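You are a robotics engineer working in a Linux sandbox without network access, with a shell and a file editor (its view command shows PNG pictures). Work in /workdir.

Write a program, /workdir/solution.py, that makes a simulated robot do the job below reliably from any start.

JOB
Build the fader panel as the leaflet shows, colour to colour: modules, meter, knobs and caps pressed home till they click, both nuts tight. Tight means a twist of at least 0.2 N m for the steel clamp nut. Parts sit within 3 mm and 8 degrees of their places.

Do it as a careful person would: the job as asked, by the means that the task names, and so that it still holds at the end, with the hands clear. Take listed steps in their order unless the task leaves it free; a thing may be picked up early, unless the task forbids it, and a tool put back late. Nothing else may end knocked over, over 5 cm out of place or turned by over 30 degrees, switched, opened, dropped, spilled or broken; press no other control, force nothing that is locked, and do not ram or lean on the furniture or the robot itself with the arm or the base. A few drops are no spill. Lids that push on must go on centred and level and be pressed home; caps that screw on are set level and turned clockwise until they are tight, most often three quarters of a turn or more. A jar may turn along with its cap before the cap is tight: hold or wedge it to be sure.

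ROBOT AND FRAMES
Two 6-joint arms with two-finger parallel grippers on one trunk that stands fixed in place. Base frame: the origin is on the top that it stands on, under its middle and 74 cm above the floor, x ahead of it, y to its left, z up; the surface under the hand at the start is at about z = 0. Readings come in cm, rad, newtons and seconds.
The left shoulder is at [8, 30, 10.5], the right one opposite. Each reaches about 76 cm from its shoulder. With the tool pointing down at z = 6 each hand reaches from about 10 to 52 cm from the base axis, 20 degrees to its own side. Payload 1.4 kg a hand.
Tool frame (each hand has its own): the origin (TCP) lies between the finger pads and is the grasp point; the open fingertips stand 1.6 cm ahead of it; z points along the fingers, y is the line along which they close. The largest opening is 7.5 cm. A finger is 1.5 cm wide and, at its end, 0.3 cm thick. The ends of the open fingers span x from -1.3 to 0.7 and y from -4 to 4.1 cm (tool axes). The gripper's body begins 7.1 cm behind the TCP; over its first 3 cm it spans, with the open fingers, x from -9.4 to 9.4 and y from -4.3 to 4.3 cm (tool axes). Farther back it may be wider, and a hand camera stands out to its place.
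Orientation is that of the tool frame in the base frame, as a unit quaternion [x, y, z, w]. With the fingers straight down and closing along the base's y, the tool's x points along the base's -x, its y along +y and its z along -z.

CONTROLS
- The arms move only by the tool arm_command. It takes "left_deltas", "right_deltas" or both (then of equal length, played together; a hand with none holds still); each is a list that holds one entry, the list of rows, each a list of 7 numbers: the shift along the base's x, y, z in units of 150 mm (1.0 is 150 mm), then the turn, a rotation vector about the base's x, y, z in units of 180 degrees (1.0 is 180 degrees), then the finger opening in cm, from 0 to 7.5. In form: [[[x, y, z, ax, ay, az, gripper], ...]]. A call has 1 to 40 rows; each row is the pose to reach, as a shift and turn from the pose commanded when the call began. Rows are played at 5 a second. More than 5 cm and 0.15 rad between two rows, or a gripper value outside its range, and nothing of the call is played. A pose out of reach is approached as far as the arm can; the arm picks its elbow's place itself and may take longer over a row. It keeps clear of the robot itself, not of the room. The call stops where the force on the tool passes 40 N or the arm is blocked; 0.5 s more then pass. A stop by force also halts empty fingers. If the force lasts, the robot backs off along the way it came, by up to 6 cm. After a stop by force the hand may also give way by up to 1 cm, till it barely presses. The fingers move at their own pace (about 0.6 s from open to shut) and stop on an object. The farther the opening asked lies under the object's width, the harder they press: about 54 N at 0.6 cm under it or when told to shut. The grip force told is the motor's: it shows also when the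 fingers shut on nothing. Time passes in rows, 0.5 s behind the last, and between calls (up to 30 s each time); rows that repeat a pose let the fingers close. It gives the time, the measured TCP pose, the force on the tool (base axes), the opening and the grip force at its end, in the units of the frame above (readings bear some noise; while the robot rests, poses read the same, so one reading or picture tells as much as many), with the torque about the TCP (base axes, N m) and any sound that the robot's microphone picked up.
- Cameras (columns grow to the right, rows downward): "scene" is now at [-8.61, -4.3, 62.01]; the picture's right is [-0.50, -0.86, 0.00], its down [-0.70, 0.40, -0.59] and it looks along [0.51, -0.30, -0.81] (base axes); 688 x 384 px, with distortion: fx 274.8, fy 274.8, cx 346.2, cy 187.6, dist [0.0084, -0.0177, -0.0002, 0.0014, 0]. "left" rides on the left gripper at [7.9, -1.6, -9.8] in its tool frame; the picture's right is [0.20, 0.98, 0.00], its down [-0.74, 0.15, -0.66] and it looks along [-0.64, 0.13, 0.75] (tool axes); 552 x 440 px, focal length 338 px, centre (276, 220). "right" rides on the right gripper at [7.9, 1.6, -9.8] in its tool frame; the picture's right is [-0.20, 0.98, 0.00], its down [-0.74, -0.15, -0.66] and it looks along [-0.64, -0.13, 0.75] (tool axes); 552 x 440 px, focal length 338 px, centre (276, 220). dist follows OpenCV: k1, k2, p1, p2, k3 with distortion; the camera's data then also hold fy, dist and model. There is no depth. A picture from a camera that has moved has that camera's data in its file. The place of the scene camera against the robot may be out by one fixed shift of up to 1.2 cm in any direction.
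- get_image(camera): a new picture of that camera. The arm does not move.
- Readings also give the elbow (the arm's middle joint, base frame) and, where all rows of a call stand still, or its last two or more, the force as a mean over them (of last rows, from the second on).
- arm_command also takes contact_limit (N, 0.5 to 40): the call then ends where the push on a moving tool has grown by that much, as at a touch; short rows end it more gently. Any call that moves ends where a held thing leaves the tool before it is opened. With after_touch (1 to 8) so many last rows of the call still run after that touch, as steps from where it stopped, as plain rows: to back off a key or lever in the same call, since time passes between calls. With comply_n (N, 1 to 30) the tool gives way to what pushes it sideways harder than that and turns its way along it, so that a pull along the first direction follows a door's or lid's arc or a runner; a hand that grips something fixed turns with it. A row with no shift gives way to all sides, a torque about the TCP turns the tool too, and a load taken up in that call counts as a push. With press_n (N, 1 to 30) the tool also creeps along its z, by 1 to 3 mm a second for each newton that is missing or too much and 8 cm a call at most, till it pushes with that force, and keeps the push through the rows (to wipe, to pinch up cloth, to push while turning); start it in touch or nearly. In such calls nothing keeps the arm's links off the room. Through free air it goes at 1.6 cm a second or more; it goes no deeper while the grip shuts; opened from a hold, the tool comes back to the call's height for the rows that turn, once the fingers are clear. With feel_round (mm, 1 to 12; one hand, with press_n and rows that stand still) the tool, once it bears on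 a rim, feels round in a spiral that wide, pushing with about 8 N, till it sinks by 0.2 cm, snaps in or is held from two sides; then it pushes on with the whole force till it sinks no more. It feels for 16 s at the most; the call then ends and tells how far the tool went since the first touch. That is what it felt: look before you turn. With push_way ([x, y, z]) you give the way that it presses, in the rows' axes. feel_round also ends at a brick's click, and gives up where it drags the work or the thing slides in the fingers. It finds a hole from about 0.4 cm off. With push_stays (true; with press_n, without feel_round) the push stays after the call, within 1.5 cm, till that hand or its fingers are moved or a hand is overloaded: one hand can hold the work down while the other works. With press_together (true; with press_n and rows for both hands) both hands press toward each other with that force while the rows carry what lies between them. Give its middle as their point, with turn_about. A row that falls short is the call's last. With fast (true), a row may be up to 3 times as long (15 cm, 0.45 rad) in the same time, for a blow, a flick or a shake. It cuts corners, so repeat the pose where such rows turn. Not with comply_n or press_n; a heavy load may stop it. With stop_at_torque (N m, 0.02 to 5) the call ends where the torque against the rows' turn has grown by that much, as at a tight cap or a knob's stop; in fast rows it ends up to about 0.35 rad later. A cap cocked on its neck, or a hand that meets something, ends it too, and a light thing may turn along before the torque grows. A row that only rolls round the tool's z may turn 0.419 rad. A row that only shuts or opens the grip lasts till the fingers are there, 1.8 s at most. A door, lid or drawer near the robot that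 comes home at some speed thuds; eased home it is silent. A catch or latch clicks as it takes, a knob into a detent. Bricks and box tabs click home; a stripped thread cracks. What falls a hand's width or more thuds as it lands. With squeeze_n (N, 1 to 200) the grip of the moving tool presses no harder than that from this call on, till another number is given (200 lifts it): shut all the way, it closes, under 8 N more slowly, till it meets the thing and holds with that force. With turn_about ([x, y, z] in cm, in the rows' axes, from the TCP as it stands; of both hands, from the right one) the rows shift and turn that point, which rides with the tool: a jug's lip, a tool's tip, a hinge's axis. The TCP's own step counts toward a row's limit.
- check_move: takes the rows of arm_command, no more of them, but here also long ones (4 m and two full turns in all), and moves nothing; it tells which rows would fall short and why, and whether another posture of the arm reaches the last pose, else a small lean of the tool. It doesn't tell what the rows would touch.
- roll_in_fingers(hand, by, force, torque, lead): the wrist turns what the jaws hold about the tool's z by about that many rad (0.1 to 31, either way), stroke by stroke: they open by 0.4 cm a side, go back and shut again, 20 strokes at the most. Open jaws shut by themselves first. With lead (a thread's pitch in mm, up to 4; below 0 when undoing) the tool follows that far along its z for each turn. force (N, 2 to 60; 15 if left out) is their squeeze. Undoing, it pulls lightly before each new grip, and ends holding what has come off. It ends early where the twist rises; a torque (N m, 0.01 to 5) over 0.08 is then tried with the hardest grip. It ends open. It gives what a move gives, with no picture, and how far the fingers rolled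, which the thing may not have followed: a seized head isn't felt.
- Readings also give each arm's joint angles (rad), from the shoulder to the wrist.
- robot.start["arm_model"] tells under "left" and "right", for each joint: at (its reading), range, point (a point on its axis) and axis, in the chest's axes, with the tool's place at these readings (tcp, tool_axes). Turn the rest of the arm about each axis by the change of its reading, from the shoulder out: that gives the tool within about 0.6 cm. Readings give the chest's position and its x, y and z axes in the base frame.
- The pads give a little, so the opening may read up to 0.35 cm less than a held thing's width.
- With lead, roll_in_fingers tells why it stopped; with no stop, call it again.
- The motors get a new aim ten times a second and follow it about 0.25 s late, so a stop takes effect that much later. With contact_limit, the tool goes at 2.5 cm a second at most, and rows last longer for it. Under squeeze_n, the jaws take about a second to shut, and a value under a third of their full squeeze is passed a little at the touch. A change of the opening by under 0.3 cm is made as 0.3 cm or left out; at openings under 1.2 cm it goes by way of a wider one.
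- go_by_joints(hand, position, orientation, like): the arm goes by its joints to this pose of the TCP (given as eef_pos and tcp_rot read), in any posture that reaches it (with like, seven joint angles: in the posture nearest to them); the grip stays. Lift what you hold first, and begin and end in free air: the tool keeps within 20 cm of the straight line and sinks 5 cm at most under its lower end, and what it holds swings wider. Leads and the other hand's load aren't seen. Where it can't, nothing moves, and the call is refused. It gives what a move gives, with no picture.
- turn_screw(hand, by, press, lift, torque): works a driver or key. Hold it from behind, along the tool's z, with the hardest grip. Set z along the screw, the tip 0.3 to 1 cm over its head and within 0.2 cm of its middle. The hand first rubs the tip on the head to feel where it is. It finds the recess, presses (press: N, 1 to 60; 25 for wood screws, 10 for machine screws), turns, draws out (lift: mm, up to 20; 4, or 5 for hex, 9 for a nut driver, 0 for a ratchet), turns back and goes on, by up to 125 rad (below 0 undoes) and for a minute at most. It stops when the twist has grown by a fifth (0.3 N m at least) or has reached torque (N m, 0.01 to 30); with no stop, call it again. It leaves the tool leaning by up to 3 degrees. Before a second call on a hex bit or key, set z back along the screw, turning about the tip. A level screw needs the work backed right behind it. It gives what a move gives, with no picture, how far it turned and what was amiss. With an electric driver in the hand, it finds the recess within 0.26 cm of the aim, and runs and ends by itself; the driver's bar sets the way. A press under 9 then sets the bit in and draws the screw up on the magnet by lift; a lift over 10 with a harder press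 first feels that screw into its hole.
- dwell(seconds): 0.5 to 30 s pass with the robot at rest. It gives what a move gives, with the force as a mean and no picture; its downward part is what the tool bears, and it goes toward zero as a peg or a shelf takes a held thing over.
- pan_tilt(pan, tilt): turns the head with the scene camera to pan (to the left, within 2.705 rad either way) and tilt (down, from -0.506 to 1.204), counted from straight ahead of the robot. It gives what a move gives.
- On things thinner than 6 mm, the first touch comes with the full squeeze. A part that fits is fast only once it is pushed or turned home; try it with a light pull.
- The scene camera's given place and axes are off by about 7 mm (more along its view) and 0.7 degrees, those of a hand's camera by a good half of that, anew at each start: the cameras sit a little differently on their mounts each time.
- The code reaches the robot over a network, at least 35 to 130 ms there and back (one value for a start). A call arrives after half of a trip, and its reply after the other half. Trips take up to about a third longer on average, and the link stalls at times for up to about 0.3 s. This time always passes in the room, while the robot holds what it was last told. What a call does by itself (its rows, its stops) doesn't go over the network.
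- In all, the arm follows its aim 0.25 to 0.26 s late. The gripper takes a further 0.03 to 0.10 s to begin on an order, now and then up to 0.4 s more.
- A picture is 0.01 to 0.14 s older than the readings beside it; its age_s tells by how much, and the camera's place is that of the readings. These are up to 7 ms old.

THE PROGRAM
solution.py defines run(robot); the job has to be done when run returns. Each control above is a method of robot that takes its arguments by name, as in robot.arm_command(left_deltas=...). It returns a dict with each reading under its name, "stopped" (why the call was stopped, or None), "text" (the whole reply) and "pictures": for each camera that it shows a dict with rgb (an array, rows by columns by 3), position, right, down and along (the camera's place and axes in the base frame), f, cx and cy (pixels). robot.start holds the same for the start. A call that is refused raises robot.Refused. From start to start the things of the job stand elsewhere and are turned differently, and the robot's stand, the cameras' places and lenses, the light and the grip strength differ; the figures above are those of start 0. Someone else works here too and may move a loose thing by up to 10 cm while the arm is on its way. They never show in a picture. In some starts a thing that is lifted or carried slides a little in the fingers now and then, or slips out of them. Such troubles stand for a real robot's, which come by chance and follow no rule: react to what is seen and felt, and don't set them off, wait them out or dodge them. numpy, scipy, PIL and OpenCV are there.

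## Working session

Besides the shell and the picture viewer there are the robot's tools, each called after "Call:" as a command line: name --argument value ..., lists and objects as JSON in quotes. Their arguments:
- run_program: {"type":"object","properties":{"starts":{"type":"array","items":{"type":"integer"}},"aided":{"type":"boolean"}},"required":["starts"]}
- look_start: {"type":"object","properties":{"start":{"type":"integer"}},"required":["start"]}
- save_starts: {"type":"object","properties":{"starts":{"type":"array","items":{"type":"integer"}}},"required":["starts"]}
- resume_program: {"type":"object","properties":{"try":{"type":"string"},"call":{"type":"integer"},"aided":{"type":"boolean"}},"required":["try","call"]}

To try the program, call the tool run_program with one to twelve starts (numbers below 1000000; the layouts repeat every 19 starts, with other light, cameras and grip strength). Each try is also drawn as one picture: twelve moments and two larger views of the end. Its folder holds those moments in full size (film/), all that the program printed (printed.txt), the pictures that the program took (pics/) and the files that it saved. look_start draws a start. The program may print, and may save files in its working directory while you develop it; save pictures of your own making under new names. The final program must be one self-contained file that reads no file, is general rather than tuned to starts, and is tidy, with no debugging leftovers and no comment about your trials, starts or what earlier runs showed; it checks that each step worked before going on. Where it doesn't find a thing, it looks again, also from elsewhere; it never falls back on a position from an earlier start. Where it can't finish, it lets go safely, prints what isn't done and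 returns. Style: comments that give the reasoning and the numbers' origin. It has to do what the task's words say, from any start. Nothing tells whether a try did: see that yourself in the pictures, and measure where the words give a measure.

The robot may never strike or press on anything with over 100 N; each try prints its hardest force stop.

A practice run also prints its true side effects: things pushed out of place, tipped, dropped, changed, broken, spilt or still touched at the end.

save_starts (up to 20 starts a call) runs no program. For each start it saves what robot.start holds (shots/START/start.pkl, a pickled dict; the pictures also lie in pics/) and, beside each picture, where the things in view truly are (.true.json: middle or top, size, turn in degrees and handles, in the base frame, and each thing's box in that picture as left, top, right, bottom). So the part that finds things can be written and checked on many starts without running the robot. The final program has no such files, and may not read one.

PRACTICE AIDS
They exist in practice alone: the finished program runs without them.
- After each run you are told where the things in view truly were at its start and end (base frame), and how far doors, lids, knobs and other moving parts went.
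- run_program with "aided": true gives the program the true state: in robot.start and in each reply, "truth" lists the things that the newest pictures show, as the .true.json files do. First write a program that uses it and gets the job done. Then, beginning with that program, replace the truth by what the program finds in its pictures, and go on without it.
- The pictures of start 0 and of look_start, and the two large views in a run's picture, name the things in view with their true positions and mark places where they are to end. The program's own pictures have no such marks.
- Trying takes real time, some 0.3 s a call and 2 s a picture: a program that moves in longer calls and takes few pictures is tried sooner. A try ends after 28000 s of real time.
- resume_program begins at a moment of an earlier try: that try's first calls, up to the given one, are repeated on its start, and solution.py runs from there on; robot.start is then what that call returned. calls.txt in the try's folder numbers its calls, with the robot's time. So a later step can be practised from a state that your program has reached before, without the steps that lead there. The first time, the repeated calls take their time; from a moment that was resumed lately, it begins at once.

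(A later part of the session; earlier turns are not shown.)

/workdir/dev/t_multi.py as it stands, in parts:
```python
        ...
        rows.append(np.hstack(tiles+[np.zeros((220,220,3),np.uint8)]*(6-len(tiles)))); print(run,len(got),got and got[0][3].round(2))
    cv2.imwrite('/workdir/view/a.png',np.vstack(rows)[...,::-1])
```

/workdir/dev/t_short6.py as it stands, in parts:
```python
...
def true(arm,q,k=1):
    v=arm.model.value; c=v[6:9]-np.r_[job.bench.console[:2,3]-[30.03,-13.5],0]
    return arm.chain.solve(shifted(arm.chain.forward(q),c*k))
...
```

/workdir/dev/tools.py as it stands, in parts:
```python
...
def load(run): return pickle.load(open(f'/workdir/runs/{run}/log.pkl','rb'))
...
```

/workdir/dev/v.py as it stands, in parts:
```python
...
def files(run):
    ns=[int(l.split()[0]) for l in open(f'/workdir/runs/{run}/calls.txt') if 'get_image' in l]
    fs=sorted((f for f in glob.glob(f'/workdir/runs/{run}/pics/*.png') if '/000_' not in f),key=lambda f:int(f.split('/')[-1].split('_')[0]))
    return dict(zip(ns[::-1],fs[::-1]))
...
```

View /workdir/runs/047_start56/film.png

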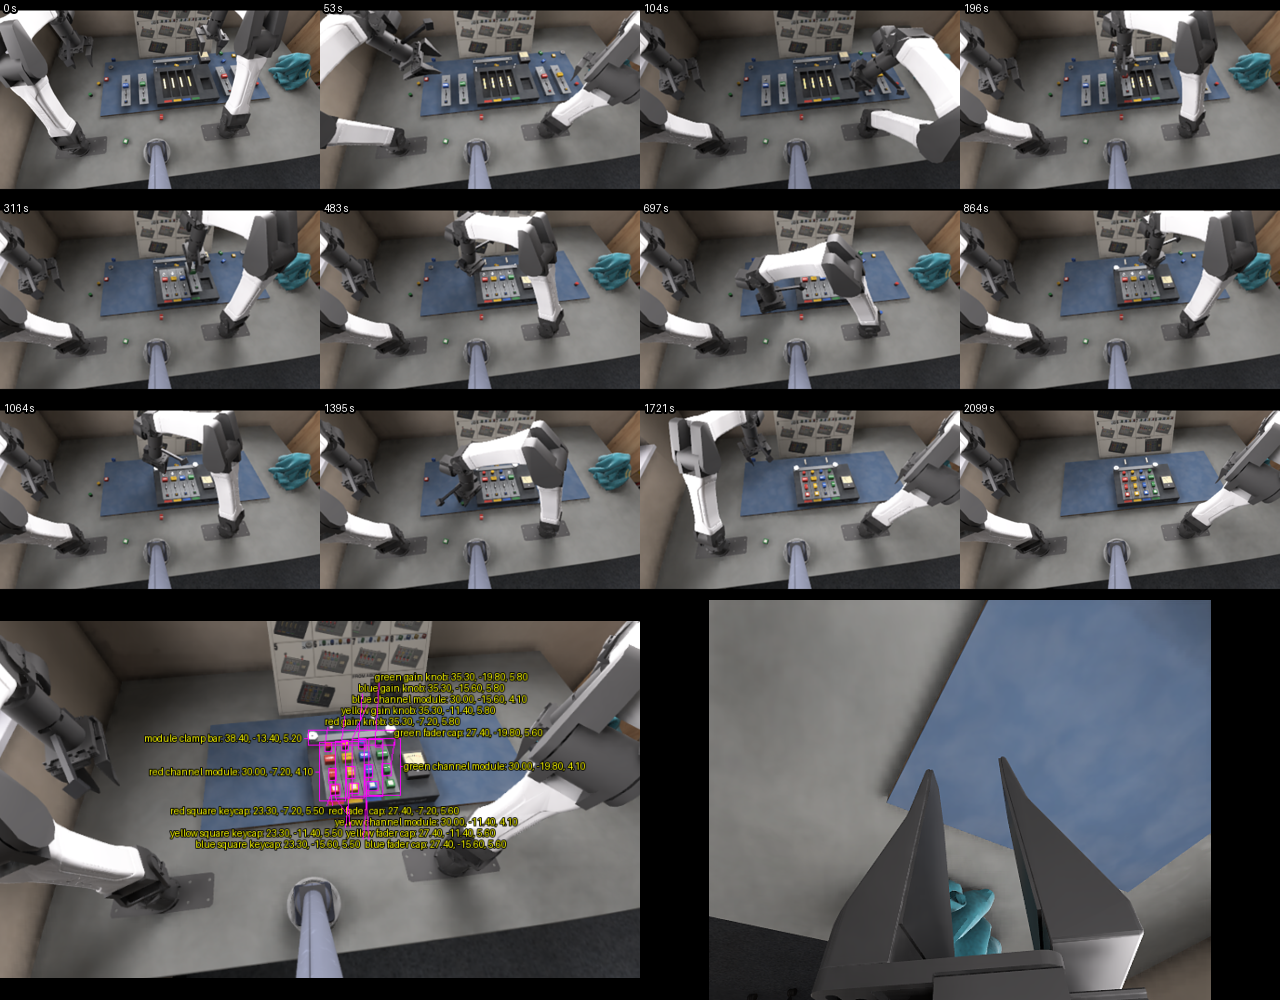

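```bash
cd /workdir && ls runs/047_start56/pics | tail -4; cat runs/047_start56/printed.txt | tail -5; cat > dev/ends.py <<'E'
"""ends.py RUNPREFIX: the last hand picture of each try (rotated) and a crop of the last film moment"""
import sys,glob,cv2,numpy as np,re
tiles=[]
for d in sorted(glob.glob(f'/workdir/runs/{sys.argv[1]}_start*'),key=lambda d:int(d.split('start')[1])):
    pics=sorted(glob.glob(d+'/pics/*.png'),key=lambda p:int(re.findall(r'(\d+)_',p.split('/')[-1])[0]))
    a=cv2.rotate(cv2.imread(pics[-1]),cv2.ROTATE_180); a=cv2.resize(a,(414,330),interpolation=cv2.INTER_AREA)
    f=cv2.imread(sorted(glob.glob(d+'/film/*.png'))[-1]); h,w=f.shape[:2]
    g=f.astype(int); m=(g[...,1]-g[...,2]>35)&(g[...,1]-g[...,0]>15)
    ys,xs=np.nonzero(m[:int(.6*h)]); cx,cy=(int(np.median(xs)),int(np.median(ys))) if len(xs) else (w//2,h//2)
    r=int(0.095*w); b=cv2.resize(cv2.getRectSubPix(f,(2*r,int(1.6*r)),(cx-0.1*r,cy)),(414,330),interpolation=cv2.INTER_CUBIC)
    t=np.hstack([a,b]); cv2.putText(t,d.split('/')[-1],(4,16),0,0.55,(0,255,255),2); tiles.append(t)
while len(tiles)%2: tiles.append(tiles[0]*0)
cv2.imwrite('/workdir/view/a.png',np.vstack([np.hstack(tiles[i:i+2]) for i in range(0,len(tiles),2)]))
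E
python dev/ends.py 047
```

```text
993_right.json
993_right.png
995_right.json
995_right.png
Trying again: the fingers didn't get the blue keycap as planned
Trying again: the fingers didn't get the blue keycap as planned
Trying again: the fingers didn't get the blue keycap as planned
The panel is built.
```

View /workdir/view/a.png

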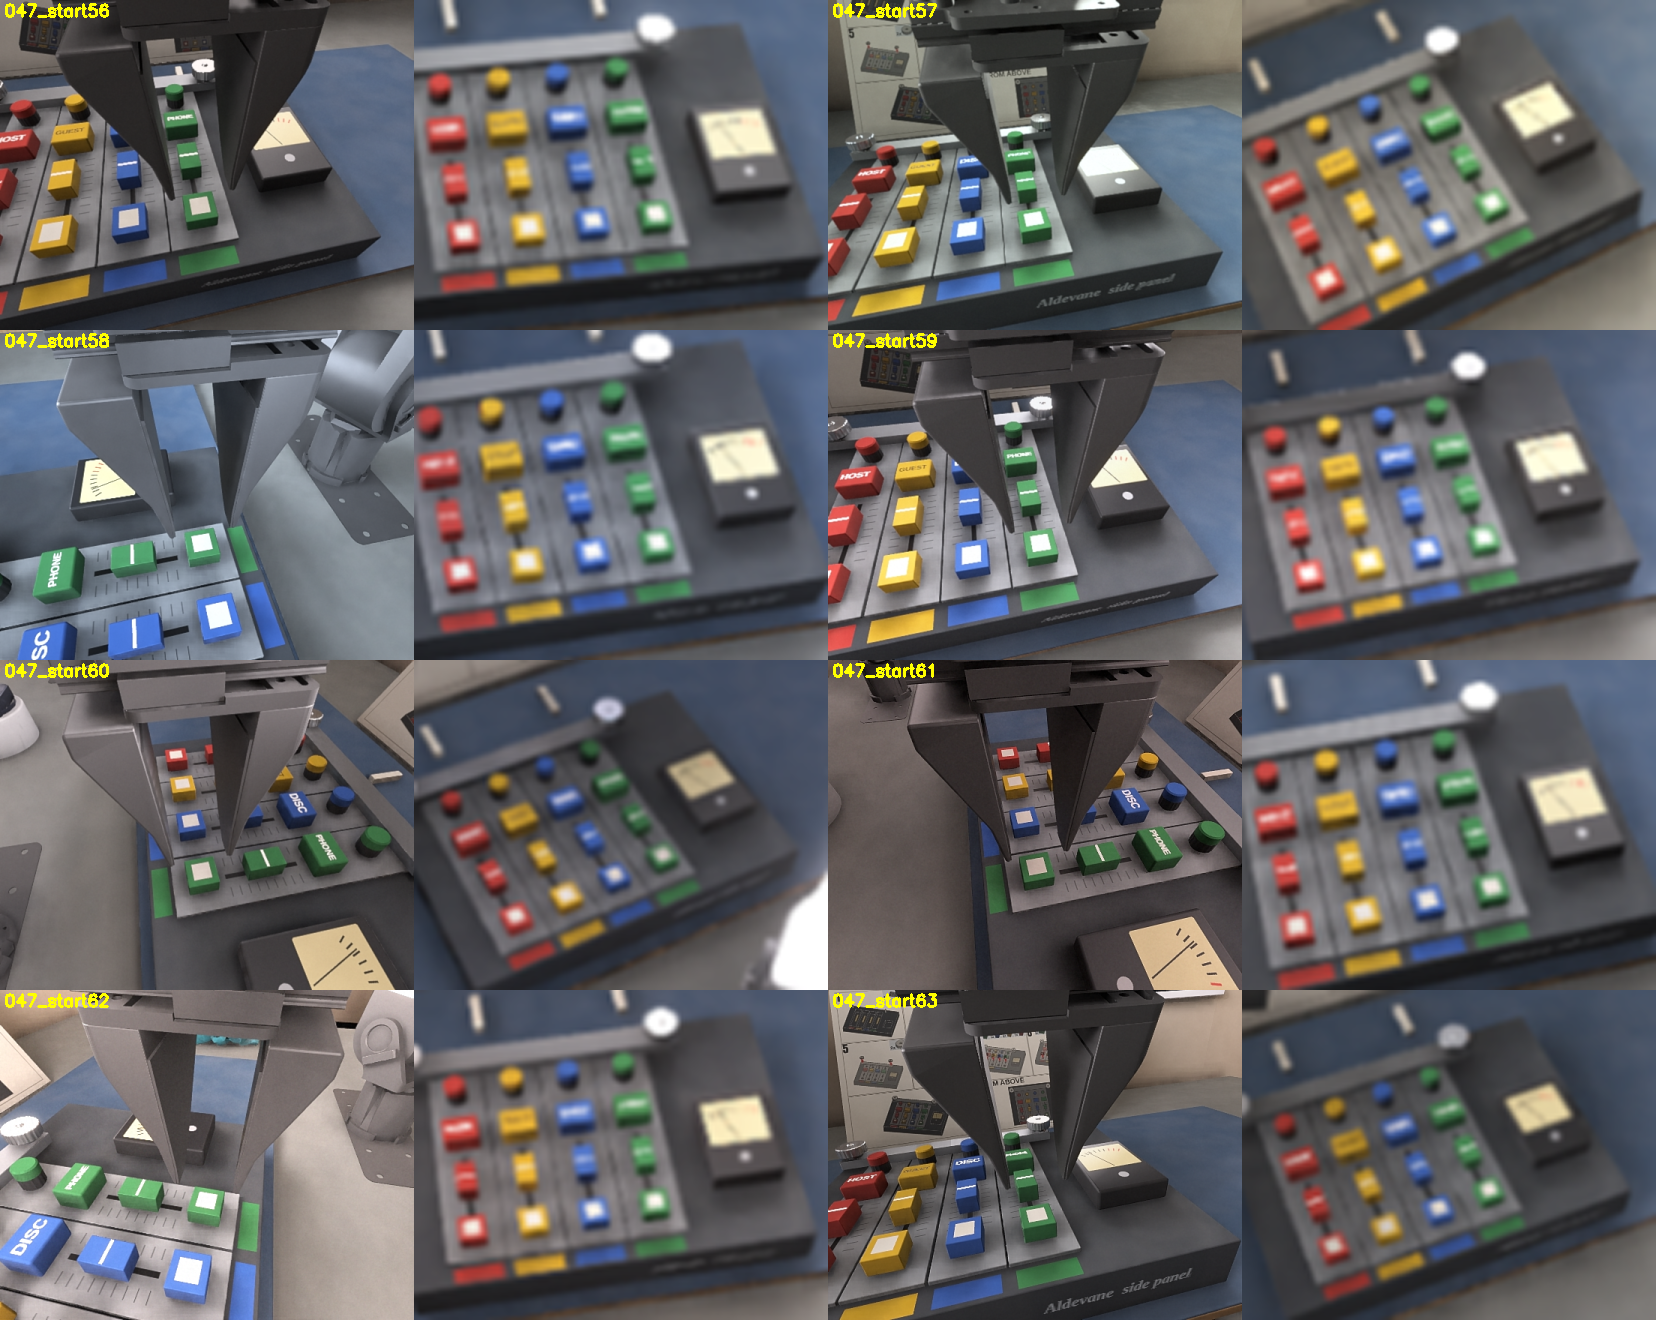

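```bash
cd /workdir && cat > dev/strip.py <<'E'
"""strip.py RUN a b [cols] [w]: the hand pictures of calls a..b, rotated"""
import sys,glob,cv2,numpy as np,re
d=f'/workdir/runs/{sys.argv[1]}'; a,b=int(sys.argv[2]),int(sys.argv[3]); cols=int(sys.argv[4]) if len(sys.argv)>4 else 6; w=int(sys.argv[5]) if len(sys.argv)>5 else 276
T={int(l.split()[0]):l.split()[1] for l in open(d+'/calls.txt') if l[0].isdigit()}
P=sorted((int(p.split('/')[-1].split('_')[0]),p) for p in glob.glob(d+'/pics/*.png')); tiles=[]
for n,p in P:
    if a<=n<=b:
        t=cv2.resize(cv2.rotate(cv2.imread(p),cv2.ROTATE_180),(w,w*440//552),interpolation=cv2.INTER_AREA); cv2.putText(t,f'{n} {p.split("_")[-1][0]} {T.get(n)}',(3,14),0,0.5,(0,255,255),1); tiles.append(t)
while len(tiles)%cols: tiles.append(tiles[0]*0)
cv2.imwrite('/workdir/view/a.png',np.vstack([np.hstack(tiles[i:i+cols]) for i in range(0,len(tiles),cols)])); print(len(tiles))
E
awk '$2>1690 && $2<1700' runs/047_start56/calls.txt | head -2; awk '$2>1950 && $2<1960' runs/047_start56/calls.txt | head -2; python dev/strip.py 047_start56 1195 1320 6 260
```

```text
1299 1958.0 s arm_command
1300 1959.1 s dwell
30
```

View /workdir/view/a.png

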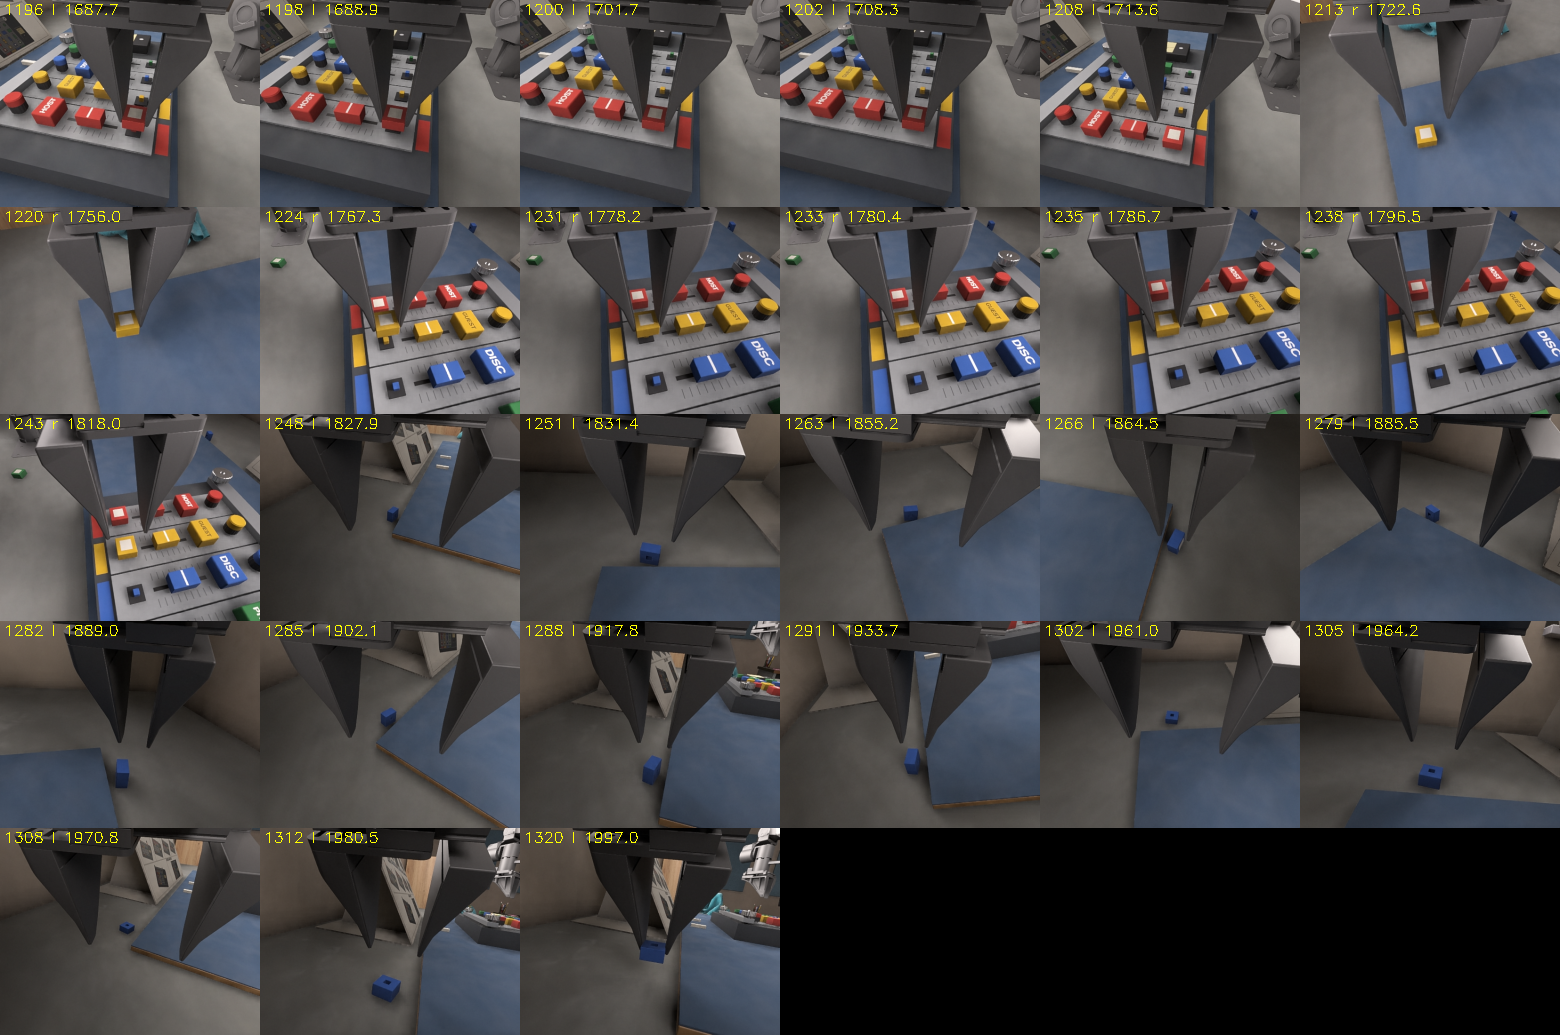

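```bash
cd /workdir && sed -n 1248,1322p runs/047_start56/calls.txt | awk '{printf "%s:%s:%s  ", $1,$2,substr($4,1,5)} END {print ""}'; cat runs/047_start56/pics/1251_left.json | head -30; grep -h "at pick" runs/04[35]*/dev.txt | python -c "
import sys,re,numpy as np
v=np.array([[float(x) for x in re.findall(r'\[([^\]]*)\]',l)[0].split()] for l in sys.stdin]); n=np.linalg.norm(v,axis=1); print(len(v),np.percentile(n,[50,90,99]),(n>0.5).sum())"; grep -c "didn't get" runs/04[235]*/dev.txt | grep -v ":0"
```

```text
1248:1827.9:arm_c  1249:1828.9:arm_c  1250:1830.3:arm_c  1251:1831.4:dwell  1252:1832.4:dwell  1253:1832.5:get_i  1254:1841.0:arm_c  1255:1842.0:dwell  1256:1842.1:get_i  1257:1843.8:arm_c  1258:1844.6:go_by  1259:1845.6:arm_c  1260:1847.0:arm_c  1261:1848.0:dwell  1262:1848.1:get_i  1263:1855.2:arm_c  1264:1856.3:dwell  1265:1856.4:get_i  1266:1864.5:arm_c  1267:1865.6:dwell  1268:1865.6:get_i  1269:1868.9:arm_c  1270:1870.0:dwell  1271:1870.9:arm_c  1272:1872.3:arm_c  1273:1872.4:get_i  1274:1880.8:arm_c  1275:1881.9:dwell  1276:1881.9:get_i  1277:1883.7:arm_c  1278:1884.5:go_by  1279:1885.5:arm_c  1280:1886.8:arm_c  1281:1887.9:dwell  1282:1889.0:dwell  1283:1889.0:get_i  1284:1902.0:arm_c  1285:1902.1:get_i  1286:1916.7:arm_c  1287:1917.7:dwell  1288:1917.8:get_i  1289:1932.6:arm_c  1290:1933.6:dwell  1291:1933.7:get_i  1292:1944.1:arm_c  1293:1945.2:dwell  1294:1946.0:arm_c  1295:1947.0:arm_c  1296:1948.3:arm_c  1297:1949.4:dwell  1298:1949.5:get_i  1299:1958.0:arm_c  1300:1959.1:dwell  1301:1959.1:get_i  1302:1961.0:arm_c  1303:1961.8:go_by  1304:1962.8:arm_c  1305:1964.2:arm_c  1306:1964.2:get_i  1307:1969.7:arm_c  1308:1970.8:dwell  1309:1970.8:get_i  1310:1979.4:arm_c  1311:1980.5:dwell  1312:1980.5:get_i  1313:1988.6:arm_c  1314:1989.6:dwell  1315:1989.7:get_i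  1316:1992.4:arm_c  1317:1993.5:dwell  1318:1994.5:arm_c  1319:1996.0:arm_c  1320:1997.0:dwell  1321:1997.1:get_i  1322:2005.8:arm_c  
{"position": [42.17, 19.67, 14.16], "right": [0.0331, 0.9987, -0.0384], "down": [0.6561, 0.0073, 0.7546], "along": [0.7539, -0.0502, -0.6551], "f": 338.1, "cx": 276.0, "cy": 220.0, "age_s": 0.052}376 [0.08774964 0.20554628 0.94141205] 7
runs/042_start19/dev.txt:2
runs/042_start35/dev.txt:2
runs/042_start36/dev.txt:2
runs/042_start42/dev.txt:1
runs/042_start43/dev.txt:1
runs/043_start41/dev.txt:1
runs/043_start45/dev.txt:1
runs/043_start54/dev.txt:1
runs/045_start47/dev.txt:2
runs/045_start48/dev.txt:1
runs/045_start53/dev.txt:1
runs/045_start55/dev.txt:1
```

```bash
cd /workdir && ls runs/047_start56/pics/*.png | sed 's/.*\///; s/_.*//' | sort -n | tail -42 | tr '\n' ' '; echo; grep get_image runs/047_start56/calls.txt | tail -42 | awk '{printf "%s ", $1}'; echo; ls runs/047_start56/pics/*.png | wc -l; grep -c get_image runs/047_start56/calls.txt; sed -n 1248,1256p runs/047_start56/calls.txt
```

```text
1282 1285 1288 1291 1302 1305 1308 1312 1320 1323 1329 1332 1335 1340 1343 1350 1352 1356 1359 1366 1369 1374 1377 1380 1383 1389 1392 1399 1406 1412 1416 1419 1421 1424 1429 1433 1440 1443 1448 1450 1453 1458 
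1216 1219 1222 1225 1236 1239 1242 1245 1253 1256 1262 1265 1268 1273 1276 1283 1285 1288 1291 1298 1301 1306 1309 1312 1315 1321 1324 1331 1337 1343 1347 1350 1352 1355 1360 1364 1371 1374 1379 1381 1384 1389 
301
298
1248 1827.9 s arm_command
1249 1828.9 s arm_command
1250 1830.3 s arm_command
1251 1831.4 s dwell
1252 1832.4 s dwell
1253 1832.5 s get_image
1254 1841.0 s arm_command
1255 1842.0 s dwell
1256 1842.1 s get_image
```

```bash
cd /workdir && for d in runs/045_start* runs/047_start*; do python - $d <<'E'
import sys,glob
d=sys.argv[1]
P=sorted(int(p.split('/')[-1].split('_')[0]) for p in glob.glob(d+'/pics/*.png'))[3:]
C=[int(l.split()[0]) for l in open(d+'/calls.txt') if 'get_image' in l]
off=[p-c for p,c in zip(P,C)]
ch=[(C[i],off[i]-(off[i-1] if i else 0)) for i in range(len(off)) if off[i]!=(off[i-1] if i else 0)]
print(d[5:],len(P),len(C),off[-1],ch[:14])
E
done
```

```text
045_start47 268 268 66 [(7, 1), (10, 1), (13, 1), (17, 1), (21, 1), (25, 1), (29, 1), (32, 1), (35, 1), (38, 1), (44, 1), (47, 1), (53, 1), (56, 1)]
045_start48 264 264 65 [(7, 1), (10, 1), (13, 1), (17, 1), (21, 1), (25, 1), (29, 1), (32, 1), (35, 1), (39, 1), (42, 1), (48, 1), (54, 2), (57, 1)]
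045_start49 280 280 64 [(7, 1), (10, 1), (13, 1), (18, 1), (22, 1), (26, 1), (30, 1), (33, 1), (37, 1), (40, 1), (43, 1), (46, 1), (53, 2), (56, 1)]
045_start50 222 222 60 [(8, 2), (12, 1), (16, 1), (21, 1), (25, 1), (33, 1), (36, 1), (42, 1), (49, 2), (52, 1), (56, 1), (60, 1), (64, 1), (68, 1)]
045_start51 321 321 67 [(8, 1), (11, 1), (15, 1), (19, 1), (23, 1), (27, 1), (31, 1), (34, 1), (37, 1), (40, 1), (50, 2), (53, 1), (58, 1), (62, 1)]
045_start52 306 306 65 [(7, 1), (10, 1), (14, 1), (18, 1), (22, 1), (26, 1), (31, 1), (34, 1), (37, 1), (41, 1), (44, 1), (47, 1), (54, 1), (57, 1)]
045_start53 257 257 63 [(7, 1), (10, 1), (14, 1), (18, 1), (22, 1), (27, 1), (32, 1), (35, 1), (38, 1), (41, 1), (47, 1), (50, 1), (56, 1), (59, 1)]
045_start55 336 336 65 [(7, 1), (10, 1), (13, 1), (17, 1), (21, 1), (25, 1), (31, 1), (34, 1), (37, 1), (40, 1), (43, 1), (46, 1), (49, 1), (59, 2)]
047_start56 298 298 69 [(7, 1), (10, 1), (14, 1), (18, 1), (22, 1), (26, 1), (30, 1), (33, 1), (36, 1), (39, 1), (42, 1), (52, 2), (55, 1), (60, 1)]
047_start57 335 335 69 [(7, 1), (10, 1), (13, 1), (17, 1), (21, 1), (25, 1), (30, 1), (33, 1), (36, 1), (39, 1), (42, 1), (49, 2), (52, 1), (56, 1)]
047_start58 261 261 62 [(7, 1), (10, 1), (13, 1), (17, 1), (21, 1), (25, 1), (29, 1), (32, 1), (35, 1), (41, 1), (48, 2), (51, 1), (55, 1), (59, 1)]
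047_start59 245 245 63 [(7, 1), (10, 1), (13, 1), (17, 1), (21, 1), (25, 1), (29, 1), (32, 1), (36, 1), (39, 1), (49, 2), (52, 1), (56, 1), (61, 1)]
047_start60 236 236 63 [(7, 1), (10, 1), (14, 1), (19, 1), (28, 1), (33, 1), (36, 1), (39, 1), (42, 1), (49, 2), (52, 1), (56, 1), (60, 1), (64, 1)]
047_start61 259 259 63 [(7, 1), (10, 1), (13, 1), (17, 1), (21, 1), (25, 1), (30, 1), (33, 1), (36, 1), (39, 1), (42, 1), (48, 1), (51, 1), (55, 1)]
047_start62 330 330 68 [(7, 2), (10, 1), (13, 1), (18, 1), (22, 1), (27, 1), (31, 1), (34, 1), (37, 1), (40, 1), (44, 1), (51, 2), (54, 1), (58, 1)]
047_start63 237 237 62 [(7, 1), (10, 1), (13, 1), (17, 1), (21, 1), (25, 1), (30, 1), (34, 1), (37, 1), (40, 1), (46, 1), (53, 2), (56, 1), (61, 1)]
```

```bash
cd /workdir && grep -n -A12 "def picture" dev/v.py; python - <<'E'
import glob
d='runs/047_start56'
P=sorted(int(p.split('/')[-1].split('_')[0]) for p in glob.glob(d+'/pics/*.png'))[3:]
C=[int(l.split()[0]) for l in open(d+'/calls.txt') if 'get_image' in l]
off=[p-c for p,c in zip(P,C)]
print([(C[i],off[i]) for i in range(len(off)) if off[i]!=(off[i-1] if i else 0)])
E
```

```text
18:def picture(run,n,l=None):
19-    f=files(run)[n]; d=json.load(open(f[:-4]+'.json')); d['rgb']=cv2.imread(f)[...,::-1]
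20-    p=Picture(d,f[:-4].split('_')[-1])
21-    if l: p.camera=l['camera']; p.blockers=[s.moved(inverse(l['mount'])) for s in gripper_solids(l['opening'])]
22-    return p
23-if __name__=='__main__':
24-    run=sys.argv[1]; ns=[int(v) for v in sys.argv[2].split(',')]; h,s,cols=(int(sys.argv[3]),float(sys.argv[4]),int(sys.argv[5])) if len(sys.argv)>5 else (0,1,3)
25-    ov=sys.argv[-1]=='o'; L=looks(run); ims=[]
26-    for n in ns:
27-        l=L.get(n); p=picture(run,n,l); im=p.rgb[...,::-1]; im=np.clip((im/max(120,np.percentile(im,99)))**.7*255,0,255).astype(np.uint8)
28-        im=cv2.resize(im,None,fx=s,fy=s,interpolation=cv2.INTER_CUBIC)
29-        if ov and l:
30-            if l['load']: draw(p,KINDS[l['load'][0]].shapes[l['load'][1]],inverse(l['mount'])@l['load'][2],im,s=s)
[(7, 1), (10, 2), (14, 3), (18, 4), (22, 5), (26, 6), (30, 7), (33, 8), (36, 9), (39, 10), (42, 11), (52, 13), (55, 14), (60, 15), (65, 16), (69, 17), (73, 18), (76, 19), (82, 20), (86, 21), (89, 22), (92, 23), (98, 24), (104, 25), (113, 26), (130, 27), (138, 28), (148, 29), (166, 30), (178, 31), (186, 32), (203, 33), (214, 34), (236, 35), (249, 36), (269, 37), (286, 38), (301, 39), (316, 40), (337, 41), (351, 42), (372, 43), (394, 44), (415, 45), (446, 46), (449, 47), (467, 48), (484, 49), (515, 50), (539, 51), (570, 52), (618, 53), (648, 54), (692, 55), (743, 56), (789, 57), (817, 58), (854, 59), (884, 60), (922, 61), (971, 62), (1036, 63), (1103, 64), (1166, 65), (1213, 66), (1245, 67), (1288, 68), (1337, 69)]
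```

```bash
cd /workdir && sed -n 1183,1256p runs/047_start56/calls.txt | awk '{printf "%s:%s:%s  ", $1,$2,substr($4,1,5)} END {print ""}'; for r in 042_start19 042_start35 042_start36 042_start42 042_start43 043_start41 043_start45 043_start54 045_start47 045_start48 045_start53 045_start55; do echo == $r; grep -B4 "didn't get" runs/$r/dev.txt | grep "plan\|at pick\|gripped" | cut -c1-150; done
```

```text
1183:1656.5:get_i  1184:1667.4:arm_c  1185:1668.4:dwell  1186:1668.5:get_i  1187:1675.8:arm_c  1188:1676.9:dwell  1189:1677.7:arm_c  1190:1678.5:arm_c  1191:1679.2:arm_c  1192:1680.0:go_by  1193:1680.8:arm_c  1194:1682.2:arm_c  1195:1683.3:dwell  1196:1687.7:arm_c  1197:1688.8:dwell  1198:1688.9:get_i  1199:1700.6:arm_c  1200:1701.7:dwell  1201:1701.7:get_i  1202:1708.3:arm_c  1203:1709.1:arm_c  1204:1709.9:arm_c  1205:1710.7:arm_c  1206:1711.5:go_by  1207:1712.2:arm_c  1208:1713.6:arm_c  1209:1714.7:dwell  1210:1715.8:dwell  1211:1721.5:arm_c  1212:1722.5:dwell  1213:1722.6:get_i  1214:1731.9:arm_c  1215:1733.0:dwell  1216:1733.0:get_i  1217:1744.9:arm_c  1218:1746.0:dwell  1219:1746.0:get_i  1220:1756.0:arm_c  1221:1757.0:dwell  1222:1757.1:get_i  1223:1766.3:arm_c  1224:1767.3:dwell  1225:1767.4:get_i  1226:1774.0:arm_c  1227:1775.1:dwell  1228:1775.9:arm_c  1229:1776.6:arm_c  1230:1777.4:arm_c  1231:1778.2:go_by  1232:1779.0:arm_c  1233:1780.4:arm_c  1234:1785.7:arm_c  1235:1786.7:dwell  1236:1786.8:get_i  1237:1795.4:arm_c  1238:1796.5:dwell  1239:1796.5:get_i  1240:1807.4:arm_c  1241:1808.5:dwell  1242:1808.6:get_i  1243:1818.0:arm_c  1244:1819.1:dwell  1245:1819.1:get_i  1246:1826.1:arm_c  1247:1827.2:dwell  1248:1827.9:arm_c  1249:1828.9:arm_c  1250:1830.3:arm_c  1251:1831.4:dwell  1252:1832.4:dwell  1253:1832.5:get_i  1254:1841.0:arm_c  1255:1842.0:dwell  1256:1842.1:get_i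  
== 042_start19
803 1576s  plan green module [28.49  1.88  3.05] 0 0.22 True ('right', True, 0.1, 0, 4.15)
809 1588s  plan green module [28.49  1.93  3.13] 0 0.11 True ('right', True, 0.0, 0, 4.15)
814 1594s  at pick [-0.33 -0.42  0.13] [0.1 1.  2. ]
819 1599s TROUBLE the fingers didn't get the green module as planned
1428 2530s  plan nut [48.18 22.79  0.94] 23 0.53 True ('left', False, 5.1, 24, 3.2199999999999998)
1433 2539s  at pick [ 0.07  0.01 -0.15] [-0.4  0.3 -1.3]
1434 2540s  gripped 1.27 2.52
1439 2545s TROUBLE the fingers didn't get the nut as planned
== 042_start35
817 1377s  plan nut [ 51.07 -43.15   1.02] 47 0.39 True ('right', False, 8.8, 6, 3.62)
821 1391s  plan nut [ 51.1  -43.23   1.13] 50 0.61 True ('right', False, 8.4, 12, 3.62)
828 1400s  at pick [-1.87  0.57  0.67] [0.5 0.  8.1]
831 1403s TROUBLE the fingers didn't get the nut as planned
996 1736s  plan nut [ 51.03 -43.2    1.09] 48 0.42 True ('right', False, 9.9, 6, 3.62)
999 1747s  plan nut [ 51.06 -43.21   1.21] 50 0.64 True ('right', False, 10.1, 6, 3.62)
1003 1754s  at pick [-0.3   0.03  0.63] [ 5.1 -1.8  8.7]
1006 1757s TROUBLE the fingers didn't get the nut as planned
== 042_start36
1016 1257s  plan green fader cap [ 29.81 -52.89   0.68] 90 0.27 True ('right', False, 21.6, 18, 3.0999999999999996)
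1019 1263s  at pick [ 0.08  0.08 -0.02] [ 0.3 -0.3 -0.1]
1020 1264s  gripped 1.37 2.4
1025 1269s TROUBLE the fingers didn't get the green fader cap as planned
1060 1350s  plan green fader cap [ 26.52 -48.12   2.21] 90 0.2 True ('right', False, 6.3, 36, 3.0)
1063 1360s  plan green fader cap [ 26.68 -48.12   2.23] 90 0.19 True ('right', False, 6.2, 36, 3.0)
1068 1366s  at pick [-0.41  0.34 -0.12] [-5.   3.   6.3]
1073 1371s TROUBLE the fingers didn't get the green fader cap as planned
== 042_start42
1080 1423s  plan red keycap [50.15 16.04  0.99] 90 0.35 True ('left', False, 22.5, 12, 2.5999999999999996)
1085 1438s  plan red keycap [50.12 16.12  0.96] 90 0.38 True ('left', False, 22.1, 12, 2.5999999999999996)
1090 1448s  at pick [-0.69  0.26  0.65] [-2.1  1.7  5.4]
1095 1453s TROUBLE the fingers didn't get the red keycap as planned
== 042_start43
1036 1459s  plan green fader cap [ 34.26 -41.93   2.21] 90 0.13 True ('right', False, 9.1, 30, 3.9299912752907247)
1038 1464s  at pick [0.06 0.01 0.07] [-0.5  0.2  0.9]
1039 1465s  gripped 1.74 1.4
1042 1468s TROUBLE the fingers didn't get the green fader cap as planned
== 043_start41
1034 1342s  plan red keycap [47.1  -0.18  1.52] 0 0.06 True ('left', True, 2.3, 12, 3.5)
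1039 1356s  plan red keycap [47.   -0.23  1.52] 0 0.05 True ('left', True, 2.1, 12, 3.5)
1045 1362s  at pick [ 0.43 -0.24  0.68] [ 1.  -0.3 -0.3]
1050 1368s TROUBLE the fingers didn't get the red keycap as planned
== 043_start45
1209 1562s  plan blue keycap [44.43 25.01  0.93] 90 0.27 False ('left', False, 9.0, 36, 2.5999999999999996)
1214 1575s  plan blue keycap [44.25 25.05  0.97] 90 0.28 True ('left', False, 8.7, 36, 2.5999999999999996)
1219 1582s  at pick [ 0.58 -0.24  0.94] [6.3 4.2 5.6]
1222 1585s TROUBLE the fingers didn't get the blue keycap as planned
== 043_start54
420 578s  plan nut [ 51.25 -44.46   0.86] 19 0.34 True ('right', True, 5.6, 6, 3.62)
423 589s  plan nut [ 51.28 -44.52   0.86] 19 0.33 True ('right', True, 5.4, 6, 3.62)
427 596s  at pick [-0.43  0.1   0.77] [ 5.1 -0.6  7.6]
431 600s TROUBLE the fingers didn't get the nut as planned
== 045_start47
495 687s  plan nut [ 49.63 -42.93   1.71] 5 0.26 True ('right', True, 0.2, 7, 4.12)
500 692s  at pick [-0.23  0.03  0.04] [4.2 0.7 4.9]
501 693s  gripped 1.28 2.52
504 696s TROUBLE the fingers didn't get the nut as planned
526 738s  plan nut [ 33.74 -47.52   1.82] 0 0.06 True ('right', True, 0.1, 0, 4.12)
529 744s  plan nut [ 33.86 -47.47   1.76] 0 0.17 True ('right', True, 0.0, 0, 4.12)
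534 749s  at pick [-0.32  0.27  1.04] [-4.8  2.4  9.8]
538 753s TROUBLE the fingers didn't get the nut as planned
== 045_start48
1070 1439s  plan yellow keycap [ 47.06 -49.75   0.93] 90 0.26 True ('right', False, 19.0, 6, 1.8)
1073 1448s  plan yellow keycap [ 47.07 -49.66   0.92] 90 0.1 True ('right', False, 18.9, 6, 1.8)
1078 1455s  at pick [ 0.68 -0.22  0.84] [-1.7  0.6  5. ]
1082 1459s TROUBLE the fingers didn't get the yellow keycap as planned
== 045_start53
1063 1410s  plan green fader cap [ 47.04 -54.41   1.63] 0 0.06 True ('right', True, 0.4, 6, 3.0)
1066 1417s  plan green fader cap [ 46.94 -54.34   1.62] 0 0.03 True ('right', True, 0.4, 6, 3.0)
1071 1422s  at pick [ 0.51 -0.05  0.02] [0.7 0.2 0.6]
1075 1426s TROUBLE the fingers didn't get the green fader cap as planned
== 045_start55
1183 1424s  at pick [ 0.07 -1.27  1.05] [-0.5 -2.3 15.8]
1188 1429s TROUBLE the fingers didn't get the red fader cap as planned
```

```bash
cd /workdir/dev && cat > t_dist.py <<'E'
import json,glob,numpy as np,collections
D=collections.defaultdict(list); C={}
for k in range(19):
    things={}
    for f in glob.glob(f'/workdir/shots/{k}/pics/*.true.json'):
        t=json.load(open(f)); t=t if isinstance(t,list) else t['things']
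        for x in t: things[x['name']]=x
    c=np.array([x for n,x in things.items() if 'bar' in n][0]['centre'])-(16.5,0,0); c[2]=0; C[k]=c
    for n,x in things.items(): D[n].append((k,*(np.array(x['centre'])-c),x.get('tilt',0),x.get('yaw',0)))
if __name__=='__main__':
    print({k:c[:2].tolist() for k,c in C.items()})
    for n,v in sorted(D.items()):
        v=np.array(v); w=v[:,1:3]+np.array([C[int(k)][:2] for k in v[:,0]])
        body=np.array([(0,0),(6.2,30),(6.2,-30)]); d=np.linalg.norm(w[:,None]-body,axis=2)
        print('%-24s n%2d x %5.1f..%5.1f y %5.1f..%5.1f  mast %4.1f foot %4.1f far %4.1f tilted %d'%(n[:24],len(v),v[:,1].min(),v[:,1].max(),v[:,2].min(),v[:,2].max(),d[:,0].min(),d[:,1:].min(),d[:,1:].min(axis=1).max(),(v[:,4]>10).sum()))
E
python t_dist.py; cat t_p47.py | head -40
```

```text
{0: [30.0, -13.5], 1: [30.0, -13.5], 2: [30.0, -13.5], 3: [30.0, -23.5], 4: [30.0, -8.5], 5: [30.0, -3.5], 6: [30.0, -13.5], 7: [30.0, -13.5], 8: [30.0, -3.5], 9: [30.0, -13.5], 10: [25.0, -8.5], 11: [30.0, 6.5], 12: [30.0, -23.5], 13: [30.0, -13.5], 14: [30.0, -13.5], 15: [30.0, -13.5], 16: [30.0, -13.5], 17: [30.0, -8.5], 18: [30.0, -13.5]}
blue channel module      n19 x  -0.5.. -0.5 y  25.0.. 25.0  mast 29.5 foot 22.7 far 36.8 tilted 0
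blue fader cap           n18 x  -0.5.. 21.5 y -43.8..-11.4  mast 54.5 foot 34.4 far 50.0 tilted 2
blue gain knob           n11 x -16.4.. -2.2 y -42.5.. -9.2  mast 21.2 foot 11.4 far 30.6 tilted 2
blue square keycap       n19 x   0.1.. 22.2 y  21.8.. 47.0  mast 39.6 foot 24.1 far 50.9 tilted 4
green channel module     n19 x  -0.5.. -0.5 y  17.0.. 17.0  mast 25.9 foot 24.2 far 35.3 tilted 0
green fader cap          n15 x   2.3.. 22.4 y -42.9..-27.2  mast 47.7 foot 26.6 far 48.8 tilted 1
green gain knob          n19 x   0.3.. 21.4 y  21.1.. 42.6  mast 42.0 foot 24.1 far 50.3 tilted 1
green square keycap      n14 x -23.8.. -7.1 y  14.9.. 33.9  mast  9.8 foot 14.7 far 27.2 tilted 4
module clamp bar         n19 x  16.5.. 16.5 y   0.0..  0.0  mast 42.4 foot 40.8 far 48.2 tilted 0
needle meter             n 5 x  15.5.. 15.7 y -21.8..-17.0  mast 52.1 foot 39.5 far 39.8 tilted 0
red channel module       n19 x  -0.5..  0.5 y -23.0..-20.9  mast 33.8 foot 18.4 far 28.6 tilted 0
red fader cap            n19 x -27.0..-12.9 y  10.0.. 31.5  mast  9.0 foot 10.9 far 27.9 tilted 1
red gain knob            n14 x -16.1.. -3.3 y -43.8..-10.9  mast 27.6 foot  9.8 far 30.3 tilted 2
red square keycap        n19 x   0.0.. 21.4 y  17.0.. 45.3  mast 36.6 foot 24.8 far 51.7 tilted 3
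steel clamp nut          n 1 x   7.5..  7.5 y  47.3.. 47.3  mast 50.5 foot 31.5 far 31.5 tilted 0
yellow channel module    n19 x  -0.5..  5.0 y -36.2..-31.0  mast 38.3 foot 20.6 far 39.5 tilted 0
yellow fader cap         n19 x  -1.4.. 22.2 y -44.8.. -1.6  mast 45.0 foot 27.7 far 50.8 tilted 2
yellow gain knob         n19 x   4.2.. 20.3 y  15.6.. 42.6  mast 36.7 foot 29.6 far 50.3 tilted 0
yellow square keycap     n17 x   8.3.. 22.0 y -44.2..-24.5  mast 45.8 foot 37.4 far 50.2 tilted 3
from t_p45 import *
from nutdata import LK,picture
import time
def case(RUN,snap,a,b,kind,colour):
    kind=KINDS[kind]; job=load_snap(f'/workdir/runs/{RUN}/snap_{snap}.pkl'); B=job.bench; job.planner.failed=[]
    part=[p for st in STEPS for p in st if p[0] is kind and p[1]==colour][0]; home=B.console@flat_pose(part[2],part[3],kind.seat)
    B.things=[t for t in B.things if not(t.kind is kind and t.colour==colour)]; L=LK(RUN)
    for n in sorted(L):
        if a<=n<=b and not L[n]['load']:
            B.missed=None if B.all_of(kind,colour) else (kind,colour,home)
            B.notice(picture(RUN,n,L[n]))
            for t in B.all_of(kind,colour):
                t0=time.time(); print(n,t.middle.round(1),'tilt',round(np.degrees(np.arccos(np.clip(t.pose[2,2],-1,1)))),'yaw',round(np.degrees(yaw_of(t.pose))),round(t.doubt,2),tell(job.planner.plan(t,home)),'%.1fs'%(time.time()-t0))
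case('044_start1',394,356,394,'clamp bar',None)
case('044_start10',325,163,200,'module','yellow')
```

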